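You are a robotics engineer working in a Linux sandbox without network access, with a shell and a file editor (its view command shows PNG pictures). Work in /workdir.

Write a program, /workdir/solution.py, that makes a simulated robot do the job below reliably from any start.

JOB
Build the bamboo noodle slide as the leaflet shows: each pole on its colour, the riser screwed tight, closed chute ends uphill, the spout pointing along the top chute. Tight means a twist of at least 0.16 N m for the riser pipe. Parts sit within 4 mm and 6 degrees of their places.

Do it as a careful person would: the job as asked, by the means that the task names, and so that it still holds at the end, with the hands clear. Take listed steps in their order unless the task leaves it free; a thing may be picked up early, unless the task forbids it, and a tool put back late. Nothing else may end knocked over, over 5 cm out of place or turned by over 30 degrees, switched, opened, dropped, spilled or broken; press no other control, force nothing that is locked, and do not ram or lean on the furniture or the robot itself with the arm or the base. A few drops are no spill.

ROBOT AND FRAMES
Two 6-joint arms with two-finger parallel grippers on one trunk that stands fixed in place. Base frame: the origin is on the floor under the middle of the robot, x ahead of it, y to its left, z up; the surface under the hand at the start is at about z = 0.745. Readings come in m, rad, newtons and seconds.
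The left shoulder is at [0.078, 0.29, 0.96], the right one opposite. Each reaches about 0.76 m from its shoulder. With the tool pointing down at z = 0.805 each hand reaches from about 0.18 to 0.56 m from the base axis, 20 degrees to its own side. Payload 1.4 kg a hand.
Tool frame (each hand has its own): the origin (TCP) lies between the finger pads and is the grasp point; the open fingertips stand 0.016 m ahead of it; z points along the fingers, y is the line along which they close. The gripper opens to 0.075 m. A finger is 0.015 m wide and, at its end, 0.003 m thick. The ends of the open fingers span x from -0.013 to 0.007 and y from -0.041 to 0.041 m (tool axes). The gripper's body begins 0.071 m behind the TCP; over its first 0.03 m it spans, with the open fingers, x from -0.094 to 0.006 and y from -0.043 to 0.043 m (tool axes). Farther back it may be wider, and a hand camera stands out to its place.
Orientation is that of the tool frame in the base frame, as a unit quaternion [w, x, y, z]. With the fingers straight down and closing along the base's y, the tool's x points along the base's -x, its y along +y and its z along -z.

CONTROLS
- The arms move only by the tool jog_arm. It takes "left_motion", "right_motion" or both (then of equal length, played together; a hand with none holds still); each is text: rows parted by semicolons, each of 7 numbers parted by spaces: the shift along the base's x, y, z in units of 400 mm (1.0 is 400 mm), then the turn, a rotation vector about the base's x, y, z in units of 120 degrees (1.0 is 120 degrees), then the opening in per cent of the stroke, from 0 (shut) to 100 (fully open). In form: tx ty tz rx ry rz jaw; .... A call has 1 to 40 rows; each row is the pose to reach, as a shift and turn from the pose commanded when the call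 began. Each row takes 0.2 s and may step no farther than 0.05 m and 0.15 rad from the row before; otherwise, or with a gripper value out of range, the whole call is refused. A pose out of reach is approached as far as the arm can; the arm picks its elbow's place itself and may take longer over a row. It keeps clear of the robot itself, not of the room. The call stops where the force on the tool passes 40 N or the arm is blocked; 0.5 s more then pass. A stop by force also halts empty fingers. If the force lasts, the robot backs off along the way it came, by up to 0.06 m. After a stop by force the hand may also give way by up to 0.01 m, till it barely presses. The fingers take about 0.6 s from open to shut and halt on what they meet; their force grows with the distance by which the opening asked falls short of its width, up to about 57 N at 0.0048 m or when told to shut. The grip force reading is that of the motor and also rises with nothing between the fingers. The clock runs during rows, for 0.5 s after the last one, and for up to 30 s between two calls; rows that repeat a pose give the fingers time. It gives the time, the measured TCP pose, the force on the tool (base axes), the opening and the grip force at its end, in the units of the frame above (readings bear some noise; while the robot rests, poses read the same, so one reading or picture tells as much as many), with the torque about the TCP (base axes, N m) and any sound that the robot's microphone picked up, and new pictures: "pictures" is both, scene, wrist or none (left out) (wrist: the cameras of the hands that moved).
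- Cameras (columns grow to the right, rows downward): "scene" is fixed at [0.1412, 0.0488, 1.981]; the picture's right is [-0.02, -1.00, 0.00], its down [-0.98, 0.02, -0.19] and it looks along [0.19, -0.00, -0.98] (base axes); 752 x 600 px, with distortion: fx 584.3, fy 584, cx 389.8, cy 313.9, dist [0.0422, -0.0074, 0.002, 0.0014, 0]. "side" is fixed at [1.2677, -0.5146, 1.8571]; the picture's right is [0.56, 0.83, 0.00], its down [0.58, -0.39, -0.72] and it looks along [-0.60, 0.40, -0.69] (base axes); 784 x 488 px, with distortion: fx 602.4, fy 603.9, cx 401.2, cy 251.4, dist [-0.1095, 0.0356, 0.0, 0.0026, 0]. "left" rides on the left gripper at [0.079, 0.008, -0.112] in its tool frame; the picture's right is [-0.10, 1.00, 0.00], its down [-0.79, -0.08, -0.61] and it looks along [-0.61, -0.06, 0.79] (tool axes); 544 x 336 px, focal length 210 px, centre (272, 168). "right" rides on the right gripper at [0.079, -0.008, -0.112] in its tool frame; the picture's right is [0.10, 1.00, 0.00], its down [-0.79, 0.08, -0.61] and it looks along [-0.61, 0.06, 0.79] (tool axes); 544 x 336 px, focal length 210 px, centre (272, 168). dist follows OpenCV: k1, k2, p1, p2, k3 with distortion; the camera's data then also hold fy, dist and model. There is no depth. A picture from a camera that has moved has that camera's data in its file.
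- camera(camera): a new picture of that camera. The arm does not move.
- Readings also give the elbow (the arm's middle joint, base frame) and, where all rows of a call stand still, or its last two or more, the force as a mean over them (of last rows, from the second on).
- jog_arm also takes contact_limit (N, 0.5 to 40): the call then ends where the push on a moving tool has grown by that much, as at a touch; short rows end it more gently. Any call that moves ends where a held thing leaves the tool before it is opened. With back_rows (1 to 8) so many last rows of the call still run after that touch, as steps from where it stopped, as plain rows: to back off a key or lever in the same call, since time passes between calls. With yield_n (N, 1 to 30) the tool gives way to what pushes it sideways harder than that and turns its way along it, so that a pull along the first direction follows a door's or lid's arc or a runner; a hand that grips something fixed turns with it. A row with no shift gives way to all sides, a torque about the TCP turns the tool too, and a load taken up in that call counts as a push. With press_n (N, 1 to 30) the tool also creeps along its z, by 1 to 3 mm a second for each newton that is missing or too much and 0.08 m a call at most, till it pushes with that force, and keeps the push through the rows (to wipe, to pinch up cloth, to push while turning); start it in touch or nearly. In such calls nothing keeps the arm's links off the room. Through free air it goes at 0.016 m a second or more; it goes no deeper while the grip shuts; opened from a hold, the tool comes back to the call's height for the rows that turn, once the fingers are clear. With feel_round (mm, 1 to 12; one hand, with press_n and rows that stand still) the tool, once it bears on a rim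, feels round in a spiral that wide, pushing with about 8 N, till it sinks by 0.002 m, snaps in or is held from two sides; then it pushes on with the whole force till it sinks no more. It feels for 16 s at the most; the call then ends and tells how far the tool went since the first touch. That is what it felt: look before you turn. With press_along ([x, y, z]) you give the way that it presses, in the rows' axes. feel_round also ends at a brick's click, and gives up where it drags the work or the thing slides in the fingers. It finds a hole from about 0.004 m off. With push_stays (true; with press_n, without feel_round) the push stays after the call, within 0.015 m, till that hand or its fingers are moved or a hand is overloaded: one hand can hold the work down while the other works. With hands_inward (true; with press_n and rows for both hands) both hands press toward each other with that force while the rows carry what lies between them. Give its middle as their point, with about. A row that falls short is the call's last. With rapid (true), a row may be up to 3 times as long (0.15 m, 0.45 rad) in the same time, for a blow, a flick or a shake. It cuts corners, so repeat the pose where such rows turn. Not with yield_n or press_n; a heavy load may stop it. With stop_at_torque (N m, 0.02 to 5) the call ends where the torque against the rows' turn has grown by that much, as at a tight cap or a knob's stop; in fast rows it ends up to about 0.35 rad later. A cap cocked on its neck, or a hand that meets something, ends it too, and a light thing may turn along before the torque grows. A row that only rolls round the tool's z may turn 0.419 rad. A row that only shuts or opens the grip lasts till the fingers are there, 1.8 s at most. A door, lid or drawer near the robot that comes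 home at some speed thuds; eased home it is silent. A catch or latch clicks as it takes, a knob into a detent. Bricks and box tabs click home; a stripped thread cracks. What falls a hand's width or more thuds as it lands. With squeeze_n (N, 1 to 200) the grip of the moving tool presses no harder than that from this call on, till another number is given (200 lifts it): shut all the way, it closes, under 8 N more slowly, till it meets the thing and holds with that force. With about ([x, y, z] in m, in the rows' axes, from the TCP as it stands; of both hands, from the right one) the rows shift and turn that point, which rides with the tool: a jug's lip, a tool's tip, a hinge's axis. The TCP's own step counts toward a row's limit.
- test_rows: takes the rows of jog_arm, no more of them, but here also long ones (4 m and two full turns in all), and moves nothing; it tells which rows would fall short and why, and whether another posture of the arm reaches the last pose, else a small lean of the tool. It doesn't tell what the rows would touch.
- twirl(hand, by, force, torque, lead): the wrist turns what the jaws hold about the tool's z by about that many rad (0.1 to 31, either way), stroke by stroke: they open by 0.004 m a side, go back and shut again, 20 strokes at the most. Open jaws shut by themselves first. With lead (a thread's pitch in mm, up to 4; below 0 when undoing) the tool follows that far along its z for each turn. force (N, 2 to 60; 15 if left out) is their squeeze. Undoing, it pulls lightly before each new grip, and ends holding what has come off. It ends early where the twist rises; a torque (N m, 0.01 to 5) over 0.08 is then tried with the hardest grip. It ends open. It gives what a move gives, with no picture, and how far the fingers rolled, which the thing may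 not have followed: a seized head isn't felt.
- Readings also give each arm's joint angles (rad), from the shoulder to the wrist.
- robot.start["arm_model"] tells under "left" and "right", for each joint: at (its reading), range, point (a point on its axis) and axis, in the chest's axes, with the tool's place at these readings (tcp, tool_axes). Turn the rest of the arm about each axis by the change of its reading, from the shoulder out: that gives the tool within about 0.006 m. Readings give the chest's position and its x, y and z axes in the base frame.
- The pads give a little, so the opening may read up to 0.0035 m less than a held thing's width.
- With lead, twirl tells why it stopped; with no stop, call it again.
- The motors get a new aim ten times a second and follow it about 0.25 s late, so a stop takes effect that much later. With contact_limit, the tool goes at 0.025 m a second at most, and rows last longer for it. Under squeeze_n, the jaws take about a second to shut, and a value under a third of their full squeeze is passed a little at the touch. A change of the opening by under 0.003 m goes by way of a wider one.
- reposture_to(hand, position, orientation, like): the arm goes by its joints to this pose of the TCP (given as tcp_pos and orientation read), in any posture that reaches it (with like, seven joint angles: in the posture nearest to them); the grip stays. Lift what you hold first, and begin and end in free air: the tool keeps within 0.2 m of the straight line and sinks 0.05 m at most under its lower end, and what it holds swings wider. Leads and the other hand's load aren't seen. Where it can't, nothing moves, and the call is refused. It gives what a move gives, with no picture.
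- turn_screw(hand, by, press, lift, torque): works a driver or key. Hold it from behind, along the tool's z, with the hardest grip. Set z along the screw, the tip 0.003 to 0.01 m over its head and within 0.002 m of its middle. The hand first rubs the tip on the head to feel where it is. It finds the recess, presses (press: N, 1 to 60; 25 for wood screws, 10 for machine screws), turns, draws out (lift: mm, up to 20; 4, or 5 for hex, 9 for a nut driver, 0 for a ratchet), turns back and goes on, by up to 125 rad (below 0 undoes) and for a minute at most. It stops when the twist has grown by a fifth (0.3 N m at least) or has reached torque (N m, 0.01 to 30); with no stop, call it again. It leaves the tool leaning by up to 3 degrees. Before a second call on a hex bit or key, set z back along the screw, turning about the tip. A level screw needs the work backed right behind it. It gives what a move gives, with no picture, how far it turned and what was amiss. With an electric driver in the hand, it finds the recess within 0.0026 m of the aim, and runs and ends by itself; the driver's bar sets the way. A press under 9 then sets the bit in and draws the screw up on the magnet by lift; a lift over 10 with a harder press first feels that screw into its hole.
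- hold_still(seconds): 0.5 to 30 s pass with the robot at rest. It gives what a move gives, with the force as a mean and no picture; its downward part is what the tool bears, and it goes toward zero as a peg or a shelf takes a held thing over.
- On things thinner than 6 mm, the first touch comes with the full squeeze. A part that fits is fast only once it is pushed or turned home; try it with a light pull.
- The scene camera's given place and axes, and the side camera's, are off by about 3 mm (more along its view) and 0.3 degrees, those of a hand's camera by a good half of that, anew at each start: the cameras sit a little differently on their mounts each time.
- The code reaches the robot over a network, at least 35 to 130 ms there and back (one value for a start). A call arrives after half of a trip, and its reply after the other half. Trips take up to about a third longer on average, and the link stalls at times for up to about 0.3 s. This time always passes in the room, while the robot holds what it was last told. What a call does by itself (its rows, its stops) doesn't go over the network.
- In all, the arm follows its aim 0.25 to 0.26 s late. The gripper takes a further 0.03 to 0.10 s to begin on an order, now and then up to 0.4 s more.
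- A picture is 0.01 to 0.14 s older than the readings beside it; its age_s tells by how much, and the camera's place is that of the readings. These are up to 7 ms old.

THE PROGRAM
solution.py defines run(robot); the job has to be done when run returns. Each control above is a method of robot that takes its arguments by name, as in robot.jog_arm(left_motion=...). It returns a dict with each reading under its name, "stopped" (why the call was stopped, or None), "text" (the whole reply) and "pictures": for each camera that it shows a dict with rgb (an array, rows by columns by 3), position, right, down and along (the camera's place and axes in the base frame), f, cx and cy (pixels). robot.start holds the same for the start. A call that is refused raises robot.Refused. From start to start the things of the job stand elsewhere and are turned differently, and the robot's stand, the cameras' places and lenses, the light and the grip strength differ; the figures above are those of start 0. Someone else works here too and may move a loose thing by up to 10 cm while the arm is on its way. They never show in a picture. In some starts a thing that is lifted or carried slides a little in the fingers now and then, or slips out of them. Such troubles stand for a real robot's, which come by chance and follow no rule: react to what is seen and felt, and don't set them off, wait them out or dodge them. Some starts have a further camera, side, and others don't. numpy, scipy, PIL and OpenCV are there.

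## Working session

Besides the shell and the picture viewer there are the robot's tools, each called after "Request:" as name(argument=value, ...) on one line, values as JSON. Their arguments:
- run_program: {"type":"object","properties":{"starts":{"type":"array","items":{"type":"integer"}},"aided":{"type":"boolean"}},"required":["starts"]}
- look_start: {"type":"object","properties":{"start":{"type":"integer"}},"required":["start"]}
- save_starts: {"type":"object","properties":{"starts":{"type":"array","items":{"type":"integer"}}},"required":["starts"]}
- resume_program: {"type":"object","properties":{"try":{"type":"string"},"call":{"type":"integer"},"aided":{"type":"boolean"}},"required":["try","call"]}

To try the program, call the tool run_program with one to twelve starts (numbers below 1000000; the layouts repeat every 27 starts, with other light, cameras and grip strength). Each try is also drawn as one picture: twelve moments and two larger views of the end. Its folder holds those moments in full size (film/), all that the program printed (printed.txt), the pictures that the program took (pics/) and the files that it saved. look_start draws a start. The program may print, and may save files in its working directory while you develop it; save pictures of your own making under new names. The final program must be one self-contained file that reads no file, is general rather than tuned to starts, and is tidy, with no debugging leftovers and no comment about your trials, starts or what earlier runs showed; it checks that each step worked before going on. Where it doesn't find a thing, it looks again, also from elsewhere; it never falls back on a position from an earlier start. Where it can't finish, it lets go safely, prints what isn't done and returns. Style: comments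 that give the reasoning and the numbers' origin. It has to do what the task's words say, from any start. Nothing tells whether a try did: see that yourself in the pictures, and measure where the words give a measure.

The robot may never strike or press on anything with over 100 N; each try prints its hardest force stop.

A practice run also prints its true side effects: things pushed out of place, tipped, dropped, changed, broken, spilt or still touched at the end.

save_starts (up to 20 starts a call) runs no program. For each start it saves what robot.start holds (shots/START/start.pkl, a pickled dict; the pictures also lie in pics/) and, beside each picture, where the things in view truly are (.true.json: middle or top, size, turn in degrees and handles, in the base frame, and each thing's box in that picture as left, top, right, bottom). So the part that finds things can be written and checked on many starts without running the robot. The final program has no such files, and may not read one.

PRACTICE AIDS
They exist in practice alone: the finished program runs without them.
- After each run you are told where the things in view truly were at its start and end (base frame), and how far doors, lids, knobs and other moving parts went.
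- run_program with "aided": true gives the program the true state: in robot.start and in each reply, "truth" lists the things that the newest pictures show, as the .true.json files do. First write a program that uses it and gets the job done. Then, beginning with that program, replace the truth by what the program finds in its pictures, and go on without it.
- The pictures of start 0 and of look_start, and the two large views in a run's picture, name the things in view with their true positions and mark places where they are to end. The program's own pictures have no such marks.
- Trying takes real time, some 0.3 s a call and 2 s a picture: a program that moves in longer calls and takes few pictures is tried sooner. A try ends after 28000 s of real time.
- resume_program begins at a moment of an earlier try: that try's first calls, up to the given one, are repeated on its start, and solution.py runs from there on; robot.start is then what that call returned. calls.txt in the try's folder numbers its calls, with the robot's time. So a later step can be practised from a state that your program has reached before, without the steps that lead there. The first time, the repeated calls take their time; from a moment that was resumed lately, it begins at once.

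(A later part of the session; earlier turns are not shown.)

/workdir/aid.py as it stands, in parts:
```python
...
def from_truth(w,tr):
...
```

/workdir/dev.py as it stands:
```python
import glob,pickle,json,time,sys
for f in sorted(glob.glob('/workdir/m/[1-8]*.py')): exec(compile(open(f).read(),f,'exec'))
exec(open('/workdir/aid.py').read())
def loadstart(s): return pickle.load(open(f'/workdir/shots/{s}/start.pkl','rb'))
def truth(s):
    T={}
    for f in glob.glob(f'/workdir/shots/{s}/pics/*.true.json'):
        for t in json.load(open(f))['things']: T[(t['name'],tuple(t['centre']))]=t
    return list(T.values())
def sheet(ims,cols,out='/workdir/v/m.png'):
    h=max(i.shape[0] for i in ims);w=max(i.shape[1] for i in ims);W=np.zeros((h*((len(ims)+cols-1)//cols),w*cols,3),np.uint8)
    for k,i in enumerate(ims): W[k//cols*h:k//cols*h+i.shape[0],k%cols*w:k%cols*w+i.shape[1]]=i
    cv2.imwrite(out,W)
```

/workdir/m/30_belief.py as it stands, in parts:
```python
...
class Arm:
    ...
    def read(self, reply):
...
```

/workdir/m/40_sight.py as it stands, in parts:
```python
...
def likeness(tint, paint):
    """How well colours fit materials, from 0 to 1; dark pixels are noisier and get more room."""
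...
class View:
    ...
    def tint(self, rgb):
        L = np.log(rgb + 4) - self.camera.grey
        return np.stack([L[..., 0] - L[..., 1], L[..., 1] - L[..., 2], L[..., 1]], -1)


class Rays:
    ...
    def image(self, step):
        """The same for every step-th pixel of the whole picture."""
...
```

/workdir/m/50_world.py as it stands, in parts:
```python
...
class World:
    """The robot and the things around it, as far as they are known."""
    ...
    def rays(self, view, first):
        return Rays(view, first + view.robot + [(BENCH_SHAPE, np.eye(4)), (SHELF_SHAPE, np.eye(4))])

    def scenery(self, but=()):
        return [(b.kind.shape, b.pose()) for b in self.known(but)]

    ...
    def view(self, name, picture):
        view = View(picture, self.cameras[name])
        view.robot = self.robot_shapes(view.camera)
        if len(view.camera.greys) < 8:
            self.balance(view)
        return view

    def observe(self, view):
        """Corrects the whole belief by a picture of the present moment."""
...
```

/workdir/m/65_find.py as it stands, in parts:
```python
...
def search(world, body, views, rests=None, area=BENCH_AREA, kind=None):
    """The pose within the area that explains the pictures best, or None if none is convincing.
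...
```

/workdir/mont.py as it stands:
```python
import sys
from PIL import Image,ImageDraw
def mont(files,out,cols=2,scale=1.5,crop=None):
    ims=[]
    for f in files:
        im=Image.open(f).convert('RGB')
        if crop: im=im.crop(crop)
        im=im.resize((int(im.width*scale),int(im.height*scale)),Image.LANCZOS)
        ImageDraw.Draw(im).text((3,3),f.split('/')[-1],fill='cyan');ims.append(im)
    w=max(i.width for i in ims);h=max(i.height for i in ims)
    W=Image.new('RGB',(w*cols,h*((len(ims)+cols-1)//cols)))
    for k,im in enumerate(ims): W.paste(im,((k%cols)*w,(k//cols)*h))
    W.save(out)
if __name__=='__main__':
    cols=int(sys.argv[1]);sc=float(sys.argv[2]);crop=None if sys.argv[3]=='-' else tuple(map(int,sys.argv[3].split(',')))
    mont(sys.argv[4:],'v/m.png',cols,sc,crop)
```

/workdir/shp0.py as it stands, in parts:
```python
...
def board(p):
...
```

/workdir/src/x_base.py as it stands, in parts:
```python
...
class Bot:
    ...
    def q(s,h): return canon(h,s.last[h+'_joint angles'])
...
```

```bash
cd /workdir && cat > t2.py <<'E'
exec(open('dev.py').read())
ims=[]
for s in range(27):
    st=loadstart(s);w=World(st)
    V=[w.view(c,st['pictures'][c]) for c in st['pictures']];g0=[v.camera.grey for v in V]
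    from_truth(w,truth(s));o=[]
    for v,g in zip(V,g0):
        if v.camera.parent: continue
        pt=w.rays(v,w.scenery()).image(4)[1];t=v.tint(v.rgb[::4,::4])
        o.append('%s %s b%s'%(v.camera.name,np.exp(g).round(),np.median(t[pt==MATERIAL['board']],0).round(2)))
    print(s,*o)
E
python3 t2.py; python3 mont.py 3 .8 - shots/{1,2,3,5,6,7}/pics/000_scene.png
```

```text
0 scene [95. 86. 77.] b[ 0.33  0.34 -0.08] side [92. 81. 73.] b[ 0.34  0.35 -0.05]
1 scene [112. 103.  93.] b[ 0.34  0.36 -0.06] side [115. 111. 110.] b[ 0.33  0.34 -0.05]
2 scene [113. 103.  90.] b[0.35 0.38 0.03] side [101.  91.  81.] b[0.36 0.41 0.02]
3 scene [105. 101.  94.] b[ 0.33  0.35 -0.03] side [106. 107. 101.] b[ 0.34  0.36 -0.02]
4 scene [79. 71. 61.] b[ 0.34  0.36 -0.06] side [82. 77. 71.] b[ 0.33  0.33 -0.04]
5 scene [110. 104.  98.] b[ 0.34  0.35 -0.09] side [105.  98.  91.] b[ 0.34  0.33 -0.05]
6 scene [90. 81. 70.] b[ 0.34  0.37 -0.04] side [151. 140. 123.] b[ 0.3   0.34 -0.1 ]
7 scene [94. 87. 81.] b[0.34 0.35 0.  ] side [104.  99.  93.] b[ 0.34  0.36 -0.05]
8 scene [103.  97.  89.] b[ 0.34  0.35 -0.01] side [106.  95.  84.] b[ 0.34  0.35 -0.03]
9 scene [76. 76. 73.] b[ 0.34  0.35 -0.03] side [102. 107. 104.] b[ 0.32  0.33 -0.05]
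10 scene [103.  99.  91.] b[0.34 0.36 0.01] side [125. 118. 111.] b[ 0.33  0.34 -0.02]
11 scene [105. 100.  91.] b[ 0.34  0.35 -0.05] side [102.  95.  84.] b[ 0.33  0.33 -0.01]
12 scene [93. 89. 81.] b[ 0.34  0.36 -0.01] side [96. 95. 90.] b[ 0.35  0.37 -0.05]
13 scene [85. 79. 72.] b[ 0.34  0.36 -0.05] side [89. 86. 80.] b[ 0.34  0.34 -0.02]
14 scene [102.  91.  81.] b[ 0.35  0.37 -0.11] side [100.  88.  77.] b[ 0.34  0.36 -0.07]
15 scene [96. 93. 87.] b[ 0.34  0.35 -0.02] side [132. 125. 115.] b[ 0.33  0.36 -0.01]
16 scene [91. 86. 79.] b[ 0.34  0.36 -0.03] side [89. 96. 95.] b[ 0.35  0.35 -0.06]
17 scene [93. 89. 81.] b[ 0.34  0.34 -0.03] side [94. 88. 76.] b[ 0.34  0.36 -0.05]
18 scene [105.  96.  82.] b[ 0.34  0.35 -0.06] side [101.  91.  80.] b[ 0.34  0.35 -0.04]
19 scene [117. 107.  95.] b[ 0.33  0.35 -0.05] side [108. 101.  90.] b[ 0.34  0.37 -0.07]
20 scene [105. 100.  93.] b[ 0.34  0.36 -0.03] side [98. 96. 89.] b[ 0.34  0.35 -0.  ]
21 scene [124. 115. 102.] b[ 0.33  0.35 -0.03] side [85. 81. 73.] b[ 0.35  0.37 -0.08]
22 scene [99. 92. 85.] b[ 0.34  0.35 -0.01] side [101.  92.  84.] b[ 0.35  0.37 -0.04]
23 scene [98. 91. 83.] b[ 0.34  0.35 -0.04] side [90. 83. 75.] b[ 0.34  0.35 -0.01]
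24 scene [114. 101.  91.] b[ 0.32  0.33 -0.01] side [100.  95.  88.] b[ 0.34  0.35 -0.09]
25 scene [77. 75. 68.] b[0.34 0.36 0.01] side [88. 86. 82.] b[ 0.33  0.35 -0.07]
26 scene [93. 84. 77.] b[ 0.34  0.37 -0.04] side [91. 85. 81.] b[ 0.35  0.36 -0.01]
```

View /workdir/v/m.png

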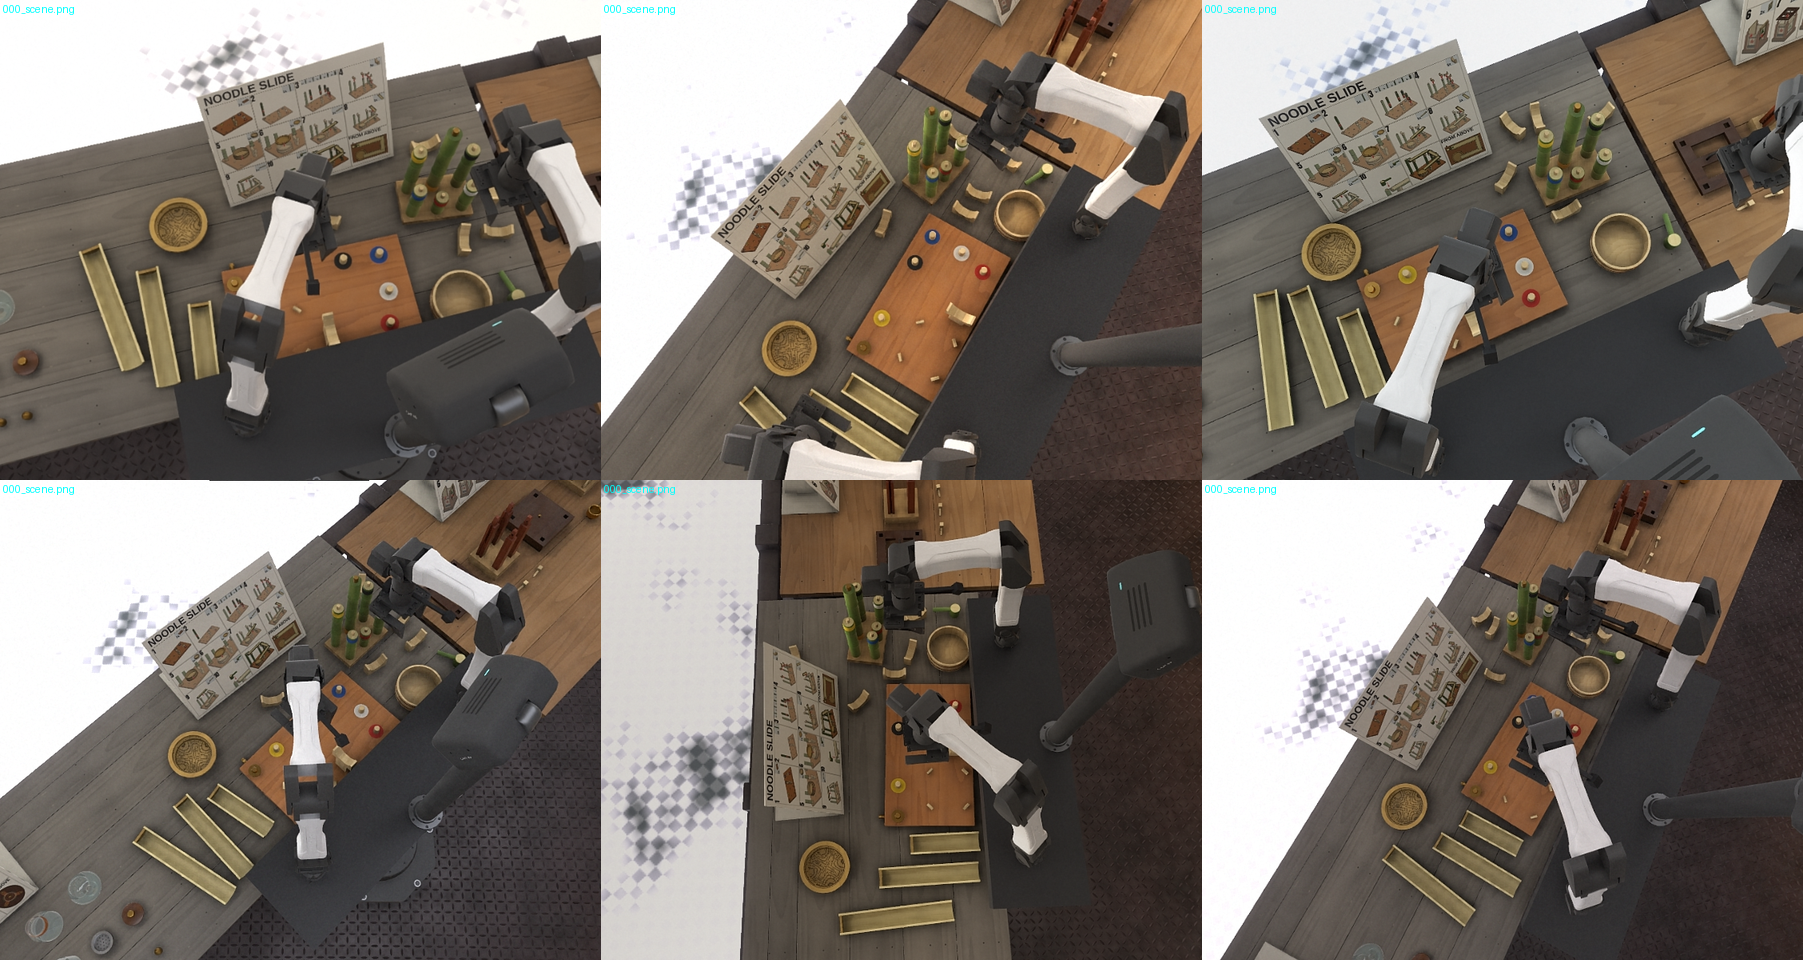

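```bash
cd /workdir && df -h . | tail -1 && cat > t2.py <<'E'
exec(open('dev.py').read())
acc={}
for s in range(0,27):
    st=loadstart(s);w=World(st);from_truth(w,truth(s))
    V=[w.view(c,st['pictures'][c]) for c in st['pictures']]
    for v in V: w.observe(v)
    sv=[v for v in V if not v.camera.parent]
    for b,area in((w.strainer,((.4,.1),(.8,.6))),(w.leaflet,((.5,-.3),(.85,.4)))):
        if w.board.T is None: continue
        f=search(w,b,sv[:1],area=area)
        if f: b.put(None,f.T,np.eye(6)*1e-8)
    for v in V:
        d,pt,ow=w.rays(v,w.scenery()).image(1);t=v.tint(v.rgb)
        for m in range(2,len(COLOURS)):
            k=cv2.erode((pt==m).astype(np.uint8),np.ones((3,3)))>0
            if k.sum()>8: acc.setdefault(m,[]).append(t[k][np.random.randint(0,k.sum(),min(k.sum(),100))])
for m,L in sorted(acc.items()):
    X=np.vstack(L);med=np.median(X,0);q=np.percentile(X,[16,84],0)
    print(list(COLOURS)[m].ljust(7),len(X),med.round(2),((q[1]-q[0])/2)[:2].round(3),np.percentile(X[:,2],[2,10,90,98]).round(2),'like',likeness(X,m).mean().round(2))
E
python3 t2.py
```

```text
/dev/vda        252G  1.8G   80G   3% /
bench   10800 [ 0.01  0.01 -0.04] [0.098 0.121] [-1.11 -0.56  0.22  0.47] like 0.73
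board   10800 [0.33 0.36 0.  ] [0.023 0.033] [-0.61 -0.16  0.13  0.19] like 0.97
wood    10800 [0.11 0.25 0.19] [0.031 0.049] [-0.51 -0.27  0.52  0.66] like 0.93
red     8680 [ 1.05  0.09 -0.87] [0.071 0.087] [-1.44 -1.22 -0.69 -0.58] like 0.94
white   8942 [-0.03 -0.03  0.53] [0.015 0.02 ] [0.1  0.28 0.66 0.73] like 0.99
blue    8634 [-0.45 -0.61 -0.49] [0.11  0.049] [-0.8  -0.66 -0.33 -0.25] like 0.95
black   8463 [-0.01  0.   -0.96] [0.089 0.106] [-1.43 -1.21 -0.68 -0.49] like 0.86
yellow  8629 [0.13 1.08 0.33] [0.021 0.172] [-0.04  0.1   0.49  0.68] like 0.96
brass   8425 [ 0.21  0.57 -0.09] [0.207 0.186] [-0.85 -0.63  0.22  0.38] like 0.7
green   10700 [-0.17  0.57 -0.24] [0.057 0.09 ] [-0.78 -0.58  0.19  0.43] like 0.9
cane    8200 [0.03 0.27 0.29] [0.015 0.034] [-0.2   0.13  0.51  0.71] like 0.96
pith    9795 [0.02 0.23 0.49] [0.019 0.04 ] [0.16 0.3  0.7  0.79] like 0.94
rack    10777 [ 0.15  0.3  -0.15] [0.024 0.036] [-0.7  -0.5   0.08  0.2 ] like 0.96
hoop    10 [ 0.03 -0.06 -0.81] [0.267 0.57 ] [-1.09 -1.   -0.8  -0.79] like 0.26
wicker  10021 [ 0.15  0.4  -0.01] [0.033 0.102] [-1.03 -0.66  0.35  0.47] like 0.79
paper   6000 [-0.01 -0.01  0.38] [0.024 0.037] [-0.75 -0.17  0.54  1.02] like 0.64
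```

```bash
cd /workdir && ls -la . m runs && wc -l m/*.py && cat m/10_geometry.py
```

```text
.:
total 224
drwxr-xr-x  9 agent agent   4096 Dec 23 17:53 .
drwxr-xr-x 22 root  root    4096 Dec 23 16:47 ..
-rw-r--r--  1 agent agent   1806 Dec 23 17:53 aid.py
-rw-r--r--  1 agent agent   2957 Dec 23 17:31 bundle.py
-rw-r--r--  1 agent agent 121813 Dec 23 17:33 cal.pkl
-rw-r--r--  1 agent agent    729 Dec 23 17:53 dev.py
-rw-r--r--  1 agent agent    474 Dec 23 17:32 hpar.pkl
-rw-r--r--  1 agent agent   1201 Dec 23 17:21 k0.py
drwxr-xr-x  2 agent agent   4096 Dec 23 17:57 m
-rw-r--r--  1 agent agent    757 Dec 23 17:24 mont.py
drwxr-xr-x  2 agent agent   4096 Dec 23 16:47 pics
-rw-r--r--  1 agent agent    831 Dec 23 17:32 pre.py
-rw-r--r--  1 agent agent   5475 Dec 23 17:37 qpar.pkl
drwxr-xr-x  8 agent agent   4096 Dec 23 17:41 runs
drwxr-xr-x 29 agent agent   4096 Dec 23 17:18 shots
-rw-r--r--  1 agent agent   5079 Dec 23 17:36 shp0.py
-rw-r--r--  1 agent agent   5147 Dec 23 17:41 solution.py
drwxr-xr-x  2 agent agent   4096 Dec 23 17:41 src
drwxr-xr-x  3 agent agent   4096 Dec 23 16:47 start0
-rw-r--r--  1 agent agent    790 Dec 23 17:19 stats.py
-rw-r--r--  1 agent agent   1297 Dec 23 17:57 t.py
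-rw-r--r--  1 agent agent   1011 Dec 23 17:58 t2.py
-rw-r--r--  1 agent agent    633 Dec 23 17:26 util.py
drwxr-xr-x  2 agent agent   4096 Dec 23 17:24 v

m:
total 84
drwxr-xr-x 2 agent agent  4096 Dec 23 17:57 .
drwxr-xr-x 9 agent agent  4096 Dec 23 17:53 ..
-rw-r--r-- 1 agent agent  4060 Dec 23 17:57 10_geometry.py
-rw-r--r-- 1 agent agent 14509 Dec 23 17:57 20_shapes.py
-rw-r--r-- 1 agent agent 11364 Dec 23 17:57 30_belief.py
-rw-r--r-- 1 agent agent 10882 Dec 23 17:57 40_sight.py
-rw-r--r-- 1 agent agent  5696 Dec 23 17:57 50_world.py
-rw-r--r-- 1 agent agent  9122 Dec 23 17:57 60_plan.py
-rw-r--r-- 1 agent agent  8214 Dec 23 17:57 65_find.py

runs:
total 32
drwxr-xr-x 8 agent agent 4096 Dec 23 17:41 .
drwxr-xr-x 9 agent agent 4096 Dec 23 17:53 ..
drwxr-xr-x 3 agent agent 4096 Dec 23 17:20 003_start21
drwxr-xr-x 4 agent agent 4096 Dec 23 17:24 004_start0
drwxr-xr-x 4 agent agent 4096 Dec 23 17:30 005_start21
drwxr-xr-x 4 agent agent 4096 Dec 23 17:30 005_start4
drwxr-xr-x 4 agent agent 4096 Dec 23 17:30 005_start8
drwxr-xr-x 4 agent agent 4096 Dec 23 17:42 006_start0
  143 m/10_geometry.py
  289 m/20_shapes.py
  242 m/30_belief.py
  209 m/40_sight.py
  118 m/50_world.py
  198 m/60_plan.py
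  166 m/65_find.py
 1365 total
"""Builds the bamboo noodle slide with two soft arms.

The arms truly lie some millimetres and degrees from where they are read, so nothing is done by
dead reckoning. One Kalman filter holds the arms' errors, the cameras' mounts and the pose of every
part; each picture corrects it by matching the outlines of the parts' models to the picture's edges.
A planner picks hand, grip and way for each part, and every step is checked by sight or by feel.

Lengths are in metres and angles in radians. A pose is a 4 x 4 matrix; most functions also take
stacks of them.
"""
import math
from collections import namedtuple

import cv2
import numpy as np
from scipy.sparse.csgraph import dijkstra
from scipy.spatial.transform import Rotation

PI = math.pi
DEG = PI / 180
UP = np.array([0.0, 0.0, 1.0])
TABLE_Z = 0.745
STROKE = 0.075


# ---------------------------------------------------------------------------------------- geometry

def norm(v):
    return np.linalg.norm(v, axis=-1)


def unit(v):
    return v / np.maximum(norm(v)[..., None], 1e-12)


def turn(axis, angle):
    """Pose that turns about the x (0), y (1) or z (2) axis."""
    angle = np.asarray(angle, float)
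    T = np.zeros(angle.shape + (4, 4))
    i, j = (axis + 1) % 3, (axis + 2) % 3
    T[..., axis, axis] = T[..., 3, 3] = 1
    T[..., i, i] = T[..., j, j] = np.cos(angle)
    T[..., j, i] = np.sin(angle)
    T[..., i, j] = -T[..., j, i]
    return T


def shift(x=0.0, y=0.0, z=0.0):
    p = np.stack(np.broadcast_arrays(x, y, z), -1)
    T = np.tile(np.eye(4), p.shape[:-1] + (1, 1))
    T[..., :3, 3] = p
    return T


def pose(R, p):
    T = np.eye(4)
    T[:3, :3], T[:3, 3] = R, p
    return T


def inv(T):
    out = np.array(T)
    out[..., :3, :3] = np.swapaxes(T[..., :3, :3], -1, -2)
    out[..., :3, 3:] = -out[..., :3, :3] @ T[..., :3, 3:]
    return out


def apply(T, points):
    points = np.asarray(points, float)
    if points.ndim == 1:
        return T[..., :3, :3] @ points + T[..., :3, 3]
    return points @ np.swapaxes(T[..., :3, :3], -1, -2) + T[..., None, :3, 3]


def rotvec(T):
    return Rotation.from_matrix(T[..., :3, :3]).as_rotvec()


def twist(x):
    """Pose from a shift and a rotation vector."""
    return pose(Rotation.from_rotvec(x[3:6]).as_matrix(), x[:3])


def untwist(T):
    return np.r_[T[:3, 3], rotvec(T)]


def adjoint(T):
    """Carries a small twist from the frame T into the frame that T is given in."""
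    A = np.zeros((6, 6))
    A[:3, :3] = A[3:, 3:] = T[:3, :3]
    A[:3, 3:] = np.cross(T[:3, 3], T[:3, :3].T).T
    return A


def between(A, B, share):
    """The pose that lies this share of the straight way from A to B."""
    w = rotvec(B @ inv(A))
    R = Rotation.from_rotvec(w * share).as_matrix() @ A[:3, :3]
    return pose(R, A[:3, 3] + share * (B[:3, 3] - A[:3, 3]))


def angle_between(a, b):
    return np.arccos(np.clip((unit(a) * unit(b)).sum(-1), -1, 1))


def wrap(angle, period=2 * PI):
    return (angle + period / 2) % period - period / 2


def heading(T):
    return np.arctan2(T[..., 1, 0], T[..., 0, 0])


def stand_up(T, axis=UP, about=(0, 0, 0)):
    """T, tipped about one of its points by the least angle that lays its z along the axis."""
    w = unit(np.cross(T[:3, 2], axis)) * angle_between(T[:3, 2], axis)
    at = shift(*apply(T, about))
    return at @ twist(np.r_[0, 0, 0, w]) @ inv(at) @ T


def along(a, b):
    """A frame in the middle between a and b, with its z toward b."""
    a, b = np.asarray(a, float), np.asarray(b, float)
    z = unit(b - a)
    x = unit(np.cross(z, np.eye(3)[np.abs(z).argmin()]))
    return pose(np.c_[x, np.cross(z, x), z], (a + b) / 2)


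def grid(*ranges):
    """All combinations of the values, as one flat array for each range."""
    return [g.ravel() for g in np.meshgrid(*ranges, indexing="ij")]


def spread(*sigmas):
    return np.diag(np.square(np.hstack(sigmas)))


def aim(yaw, tilt, roll=0.0):
    """Tool that points down, then is tilted by this much toward the heading yaw."""
    return turn(2, yaw) @ turn(1, PI - np.asarray(tilt)) @ turn(2, roll)
```

```bash
cd /workdir && cat m/20_shapes.py
```

```text
# ------------------------------------------------------------------------------------------ models

# Colour of each material relative to the grey bench top, which cancels a camera's colour cast:
# log(red / green), log(green / blue), their tolerances, and the range of log(green) from shade to
# full light. None stands for a surface of unknown colour.
COLOURS = {
    "any": None,
    "robot": None,
    "bench": (0.00, 0.00, 0.05, 0.06, -0.70, 0.25),
    "board": (0.32, 0.35, 0.07, 0.09, -0.60, 0.40),
    "wood": (0.11, 0.26, 0.05, 0.08, -0.45, 0.85),
    "red": (1.00, 0.04, 0.25, 0.18, -1.20, -0.30),
    "white": (-0.03, -0.02, 0.06, 0.08, 0.25, 1.10),
    "blue": (-0.48, -0.60, 0.18, 0.18, -0.90, 0.10),
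    "black": (-0.02, -0.03, 0.09, 0.12, -1.60, -0.50),
    "yellow": (0.12, 1.10, 0.08, 0.30, -0.20, 0.80),
    "brass": (0.23, 0.65, 0.10, 0.22, -0.70, 0.70),
    "green": (-0.18, 0.58, 0.07, 0.16, -1.00, 0.35),
    "cane": (0.02, 0.28, 0.04, 0.08, -0.10, 0.90),
    "pith": (0.01, 0.23, 0.04, 0.08, 0.30, 1.00),
    "rack": (0.16, 0.31, 0.05, 0.08, -0.60, 0.40),
    "hoop": (0.50, 0.50, 0.25, 0.25, -1.20, 0.10),
    "wicker": (0.14, 0.45, 0.05, 0.10, -0.50, 0.65),
    "paper": (0.02, 0.05, 0.04, 0.06, 0.10, 1.00),
}
MATERIAL = {name: i for i, name in enumerate(COLOURS)}
ANY, ROBOT, BENCH = MATERIAL["any"], MATERIAL["robot"], MATERIAL["bench"]


def loft(rings, paints, ends, cap=None):
    """Closed mesh through rings of equally many points: (points, triangles, materials).

    A paint is the material of one band, or a list with one for each of its panels."""
    rings = np.asarray(rings, float)
    k, n = rings.shape[:2]
    faces, names = [], []
    for i in range(k - 1):
        for j in range(n):
            a, b = i * n + j, i * n + (j + 1) % n
            faces += [(a, b, b + n), (a, b + n, a + n)]
            names += [paints[i] if isinstance(paints[i], str) else paints[i][j]] * 2
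    for t in cap or [(0, j, j + 1) for j in range(1, n - 1)]:
        faces += [t[::-1], tuple((k - 1) * n + v for v in t)]
        names += ends
    return rings.reshape(-1, 3), np.array(faces), np.array([MATERIAL[m] for m in names])


def lathe(profile, paints, ends, n=20):
    a = np.arange(n) * 2 * PI / n
    return loft([np.c_[r * np.cos(a), r * np.sin(a), np.full(n, z)] for r, z in profile], paints, ends)


def rod(r, z0, z1, paint, n=16):
    return lathe([(r, z0), (r, z1)], [paint], [paint] * 2, n)


def box(lo, hi, paint):
    ring = [(lo[0], lo[1]), (hi[0], lo[1]), (hi[0], hi[1]), (lo[0], hi[1])]
    return loft([[(x, y, z) for x, y in ring] for z in (lo[2], hi[2])], [paint], [paint] * 2)


def trough(under, over, x0, x1, outside, inside, rim):
    """Prism along x between a lower and an upper line of (y, z) points."""
    n = len(under)
    ring = list(under) + list(over)[::-1]
    cap = [t for j in range(n - 1) for t in ((j, j + 1, 2 * n - 2 - j), (j, 2 * n - 2 - j, 2 * n - 1 - j))]
    panels = [outside] * (n - 1) + [rim] + [inside] * (n - 1) + [rim]
    return loft([[(x, y, z) for y, z in ring] for x in (x0, x1)], [panels], [rim] * 2, cap)


def moved(T, piece):
    return (apply(T, piece[0]),) + piece[1:]


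class Shape:
    """A mesh with its edges, for predicting how a thing looks."""

    def __init__(self, *pieces):
        first = np.cumsum([0] + [len(p[0]) for p in pieces])
        self.points = np.vstack([p[0] for p in pieces])
        self.faces = np.vstack([p[1] + k for p, k in zip(pieces, first)])
        self.paint = np.concatenate([p[2] for p in pieces])
        t = self.points[self.faces]
        doubled = np.cross(t[:, 1] - t[:, 0], t[:, 2] - t[:, 0])
        self.normals, self.areas = unit(doubled), norm(doubled) / 2
        self.levels = (self.normals * t[:, 0]).sum(1)
        edges = np.sort(np.vstack([self.faces[:, k] for k in ([0, 1], [1, 2], [2, 0])]), 1)
        order = np.lexsort(edges.T)
        edges, sides = edges[order][::2], np.tile(np.arange(len(t)), 3)[order].reshape(-1, 2)
        flat = (self.normals[sides[:, 0]] * self.normals[sides[:, 1]]).sum(1)
        repainted = self.paint[sides[:, 0]] != self.paint[sides[:, 1]]
        keep = (flat < 0.9999) | repainted
        self.edges, self.sides, self.sharp = edges[keep], sides[keep], ((flat < 0.8) | repainted)[keep]
        self.middle = (self.points.min(0) + self.points.max(0)) / 2
        self.radius = norm(self.points - self.middle).max()

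    def scatter(self, n):
        """Evenly strewn surface points with their normals and materials, and the area of each."""
        total = np.cumsum(self.areas)
        k = np.searchsorted(total, (np.arange(n) + 0.5) / n * total[-1])
        weights = np.random.default_rng(0).dirichlet(np.ones(3), n)
        points = np.einsum("nk,nkc->nc", weights, self.points[self.faces[k]])
        return points, self.normals[k], self.paint[k], total[-1] / n


# What must not be hit is described more coarsely: a solid is a box around the frame T, with its
# upright edges rounded by "corner" and all of it padded. What moves is a set of balls (x, y, z, r).
Solid = namedtuple("Solid", "T half corner pad")


def block(lo, hi, T=np.eye(4)):
    lo, hi = np.array(lo, float), np.array(hi, float)
    return Solid(T @ shift(*(lo + hi) / 2), (hi - lo) / 2, 0.0, 0.0)


def drum(r, z0, z1, x=0.0, y=0.0):
    return Solid(shift(x, y, (z0 + z1) / 2), np.array([r, r, (z1 - z0) / 2]), r, 0.0)


def beads(a, b, r):
    n = int(math.dist(a, b) / r) + 2
    return np.c_[np.linspace(a, b, n), np.full(n, r)]


def wreath(radius, z, r, n=16):
    a = np.arange(n) * 2 * PI / n
    return np.c_[radius * np.cos(a), radius * np.sin(a), np.full(n, z), np.full(n, r)]


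# Places on the board, from the middle of its top, with x away from the robot and y to the left.
# These and the parts' sizes below are the kit's own dimensions.
PEGS = {"red": (-0.078, -0.1387), "white": (-0.0055, -0.155), "blue": (0.0843, -0.155),
        "black": (0.088, -0.0707), "yellow": (0.088, 0.0985)}
STUD, TUB_SEAT, POST = (0.088, 0.1845), (-0.052, 0.108), (-0.078, 0.0008)
BOARD_THICK, PEG_HIGH, FLANGE_HIGH, STUD_HIGH, POST_HIGH = 0.018, 0.026, 0.004, 0.0165, 0.058
POLE_LONG = {"red": 0.0725, "white": 0.1185, "blue": 0.1295, "black": 0.1755, "yellow": 0.1955}
PIN_HIGH, RISER_LONG, NIPPLE_HIGH = 0.0135, 0.246, 0.016
CHUTE_LONG = {"short": 0.19, "medium": 0.27, "long": 0.30}
CHUTE_DEEP, SADDLE_HIGH, TUB_HIGH, STRAINER_HIGH, RIM_THICK = 0.024, 0.0178, 0.048, 0.023, 0.005
RACK_THICK = 0.02
RACK_SLOTS = {"blue": (-0.03, 0.06), "red": (-0.03, 0.0), "white": (-0.03, -0.06),
              "yellow": (0.03, 0.06), "riser": (0.03, 0.0), "black": (0.03, -0.06)}


class Kind:
    """All that is known of a sort of thing before it is seen. Its frame is at its foot, z up."""

    def __init__(self, pieces, solids, balls=None, period=2 * PI, grips=(), falls=()):
        self.pieces, self.shape, self.solids, self.balls = pieces, Shape(*pieces), solids, balls
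        self.period = period          # it looks the same after this turn about z; 0 if it is round
        self.copies = turn(2, np.arange(0, 2 * PI - 0.01, period or 15 * DEG))
        self.grips = list(grips)
        self.rests = [shift(z=-apply(T, self.shape.points)[:, 2].min()) @ T for T in [np.eye(4), *falls]]


# A way to hold a thing: the tool's pose in the thing's frame, the width between the pads, the
# opening to come in with, and how much worse it is than the best way.
Grip = namedtuple("Grip", "T width opening cost")


def degrees(first, last, step=15):
    return np.arange(first, last + 1, step) * DEG


def pipe_grips(top, width):
    """Across the pipe, at some depth under its top; the hand can only come from above near the top."""
    depths = np.arange(0.012, top - 0.035, 0.025)
    return [Grip(shift(z=top - d) @ aim(0, t) @ shift(0.002, 0, -0.003), width, 0.05, abs(t - 0.7) * 0.3 + 2 * d)
            for d in depths for t in degrees(-15, 135) if d < 0.02 or t > 0.7]


def fork_piece():
    half = [(0.0115, SADDLE_HIGH), (0.0232, 0.0274), (0.0289, 0.04), (0.034, 0.04)]
    over = [(-y, z) for y, z in half[::-1]] + half
    return trough([(y, 0) for y, _ in over], over, -0.011, 0.011, "wood", "wood", "wood")


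def fork_kind():
    balls = np.vstack([beads((0, -0.024, 0.01), (0, 0.024, 0.01), 0.013),
                       [(0, 0.027, 0.03, 0.013), (0, -0.027, 0.03, 0.013)]])
    # The flat faces are gripped under the saddle. Its ends fit the jaws with only 3.5 mm to spare.
    grips = [Grip(shift(z=0.01) @ aim(PI / 2, t) @ shift(0.002, 0, -0.01), 0.022, 0.042, 0.3 * abs(t))
             for t in degrees(-165, 180)]
    grips += [Grip(shift(z=0.021) @ aim(0, t) @ shift(0.002, 0, -0.006), 0.068, STROKE, 1 + 0.3 * abs(t))
              for t in degrees(-165, 180)]
    return Kind([fork_piece()], [block((-0.011, -0.034, 0), (0.011, 0.034, 0.04))], balls, PI, grips,
                [turn(1, PI / 2), turn(0, PI), turn(0, PI / 2)])


def board_kind():
    plate = (-0.125, -0.21, -BOARD_THICK), (0.125, 0.21, 0)
    post = (-0.02, -0.011, 0), (0.02, 0.011, POST_HIGH)
    pieces = [box(*plate, "board"), moved(shift(*POST), box(*post, "wood")),
              moved(shift(*POST, POST_HIGH) @ turn(2, PI / 2), fork_piece()),
              moved(shift(*STUD), rod(0.018, 0, FLANGE_HIGH, "brass", 20)),
              moved(shift(*STUD), rod(0.007, FLANGE_HIGH, STUD_HIGH, "brass"))]
    solids = [block(*plate), drum(0.009, 0, STUD_HIGH, *STUD),
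              block((-0.034, -0.011, 0), (0.034, 0.011, POST_HIGH + 0.04), shift(*POST))]
    for colour, at in PEGS.items():
        pieces += [moved(shift(*at), rod(0.021, 0, 0.0003, colour, 24)),
                   moved(shift(*at), rod(0.0076, 0.0003, PEG_HIGH, "wood"))]
        solids.append(drum(0.008, 0, PEG_HIGH, *at))
    for k in range(4):
        cleat, T = ((0.0685, -0.01, 0), (0.0742, 0.01, 0.0085)), shift(*TUB_SEAT) @ turn(2, (k + 0.5) * PI / 2)
        pieces.append(moved(T, box(*cleat, "wood")))
        solids.append(block(*cleat, T))
    return Kind(pieces, solids)


def pole_kind(colour):
    top, r, band = POLE_LONG[colour], 0.0145, 0.0153
    profile = [(r, 0), (r, top - 0.024), (band, top - 0.0239), (band, top - 0.0071), (r, top - 0.007), (r, top)]
    pieces = [lathe(profile, ["green", colour, colour, colour, "green"], ["pith", "pith"]),
              rod(0.0046, top, top + PIN_HIGH, "wood", 12)]
    solids = [drum(0.015, 0, top), drum(0.005, top, top + PIN_HIGH)]
    return Kind(pieces, solids, beads((0, 0, 0.012), (0, 0, top), 0.016), 0, pipe_grips(top, 0.03),
                [turn(1, PI / 2)])


def riser_kind():
    r, top = 0.0155, RISER_LONG
    pieces = [lathe([(r, 0), (r, 0.0235), (r, top)], ["brass", "green"], ["brass", "green"]),
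              rod(0.0072, top, top + NIPPLE_HIGH, "brass", 12)]
    solids = [drum(r, 0, top), drum(0.008, top, top + NIPPLE_HIGH)]
    return Kind(pieces, solids, beads((0, 0, 0.012), (0, 0, top), 0.017), 0, pipe_grips(top, 0.031),
                [turn(1, PI / 2)])


def wall_grips(radius, z, width):
    """One finger inside the wall and one outside; the curve of the wall makes a tilt costly."""
    return [Grip(shift(0, y, z) @ aim(0, t) @ shift(0.002, 0, -0.008), width, width + 0.024, t * t)
            for y in (radius, -radius) for t in degrees(-30, 45)]


def tub_kind():
    heights = [0, 0.0108, 0.0148, 0.0333, 0.0373, TUB_HIGH]
    profile = [(0.0644 + 0.035 * z, z) for z in heights] + [(0.0605, TUB_HIGH), (0.0605, 0.0055)]
    paints = ["wood", "hoop", "wood", "hoop", "wood", "wood", "wood"]
    return Kind([lathe(profile, paints, ["wood", "wood"], 32)], [drum(0.066, 0, TUB_HIGH)],
                np.vstack([wreath(0.05, 0.014, 0.018), wreath(0.05, 0.034, 0.018)]), 0,
                wall_grips(0.063, TUB_HIGH - 0.012, 0.006), [turn(0, PI)])


def strainer_kind():
    top, under = STRAINER_HIGH, STRAINER_HIGH - RIM_THICK
    profile = [(0.053, 0), (0.056, under), (0.0678, under), (0.0678, top), (0.0534, top), (0.052, 0.005)]
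    return Kind([lathe(profile, ["wicker"] * 5, ["wicker"] * 2, 32)], [drum(0.068, 0, top)],
                wreath(0.055, 0.012, 0.014, 20), 0, wall_grips(0.0605, top - 0.006, 0.0145), [turn(0, PI)])


def spout_kind():
    nozzle = along((0.012, 0, 0.02), (0.068, 0, 0.022))
    pieces = [lathe([(0.016, 0), (0.016, 0.034)], ["green"], ["green", "pith"]),
              moved(nozzle, rod(0.0055, -0.028, 0.028, "green", 12))]
    solids = [drum(0.016, 0, 0.034), block((0, -0.006, 0.014), (0.069, 0.006, 0.028))]
    balls = np.vstack([(0, 0, 0.017, 0.021), beads((0.02, 0, 0.021), (0.064, 0, 0.021), 0.008)])
    grips = [Grip(shift(z=0.019) @ aim(a + b, t) @ shift(0.002, 0, -0.005), 0.032, 0.05, 0.5 * abs(a) + 0.2 * abs(t))
             for a in degrees(-30, 30) for b in (0, PI) for t in degrees(-165, 180)]
    return Kind(pieces, solids, balls, grips=grips, falls=[turn(0, PI / 2), turn(0, -PI / 2), turn(0, PI)])


def chute_kind(size):
    """Half a cane along x, closed at its end toward -x."""
    end, a = CHUTE_LONG[size] / 2, np.linspace(-PI / 2, PI / 2, 9)
    under = list(zip(0.026 * np.sin(a), CHUTE_DEEP * (1 - np.cos(a))))
    over = list(zip(0.0208 * np.sin(a), CHUTE_DEEP - 0.0205 * np.cos(a)))
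    wall = [(y, min(z, 0.0219)) for y, z in over]
    pieces = [trough(under, over, -end, end, "green", "cane", "cane"),
              trough(wall, [(y, 0.022) for y, _ in over], -end + 0.0001, -end + 0.007, "wicker", "wicker", "wicker")]
    balls = np.vstack([beads((0.01 - end, y, 0.013), (end - 0.01, y, 0.013), 0.015) for y in (-0.012, 0.012)])
    # Across the rims, where it is widest; away from the middle its weight twists it in the fingers.
    grips = [Grip(shift(x, 0, 0.019) @ aim(a, t) @ shift(0.002, 0, -0.003), 0.052, 0.07, 0.2 * abs(t) + 300 * x * x)
             for x in np.arange(-0.075, 0.076, 0.015) for a in (0, PI) for t in degrees(-165, 180)]
    return Kind(pieces, [block((-end, -0.026, 0), (end, 0.026, CHUTE_DEEP))], balls, grips=grips, falls=[turn(0, PI)])


def rack_kind():
    plate = (-0.0545, -0.0845, 0), (0.0545, 0.0845, RACK_THICK)
    pegs = [drum(0.008, 0, RACK_THICK + PEG_HIGH, *at) for at in RACK_SLOTS.values()]
    return Kind([box(*plate, "rack")], [block(*plate)] + pegs)


def leaflet_kind():
    """An A3 sheet that leans back by 30 degrees on a prop."""
    sheet, lean = ((0, -0.21, 0), (0.002, 0.21, 0.297)), turn(1, 30 * DEG)
    return Kind([moved(lean, box(*sheet, "paper"))],
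                [block((-0.004, -0.215, 0), (0.1, 0.215, 0.3), lean), block((0, -0.215, 0), (0.2, 0.215, 0.05))])
```

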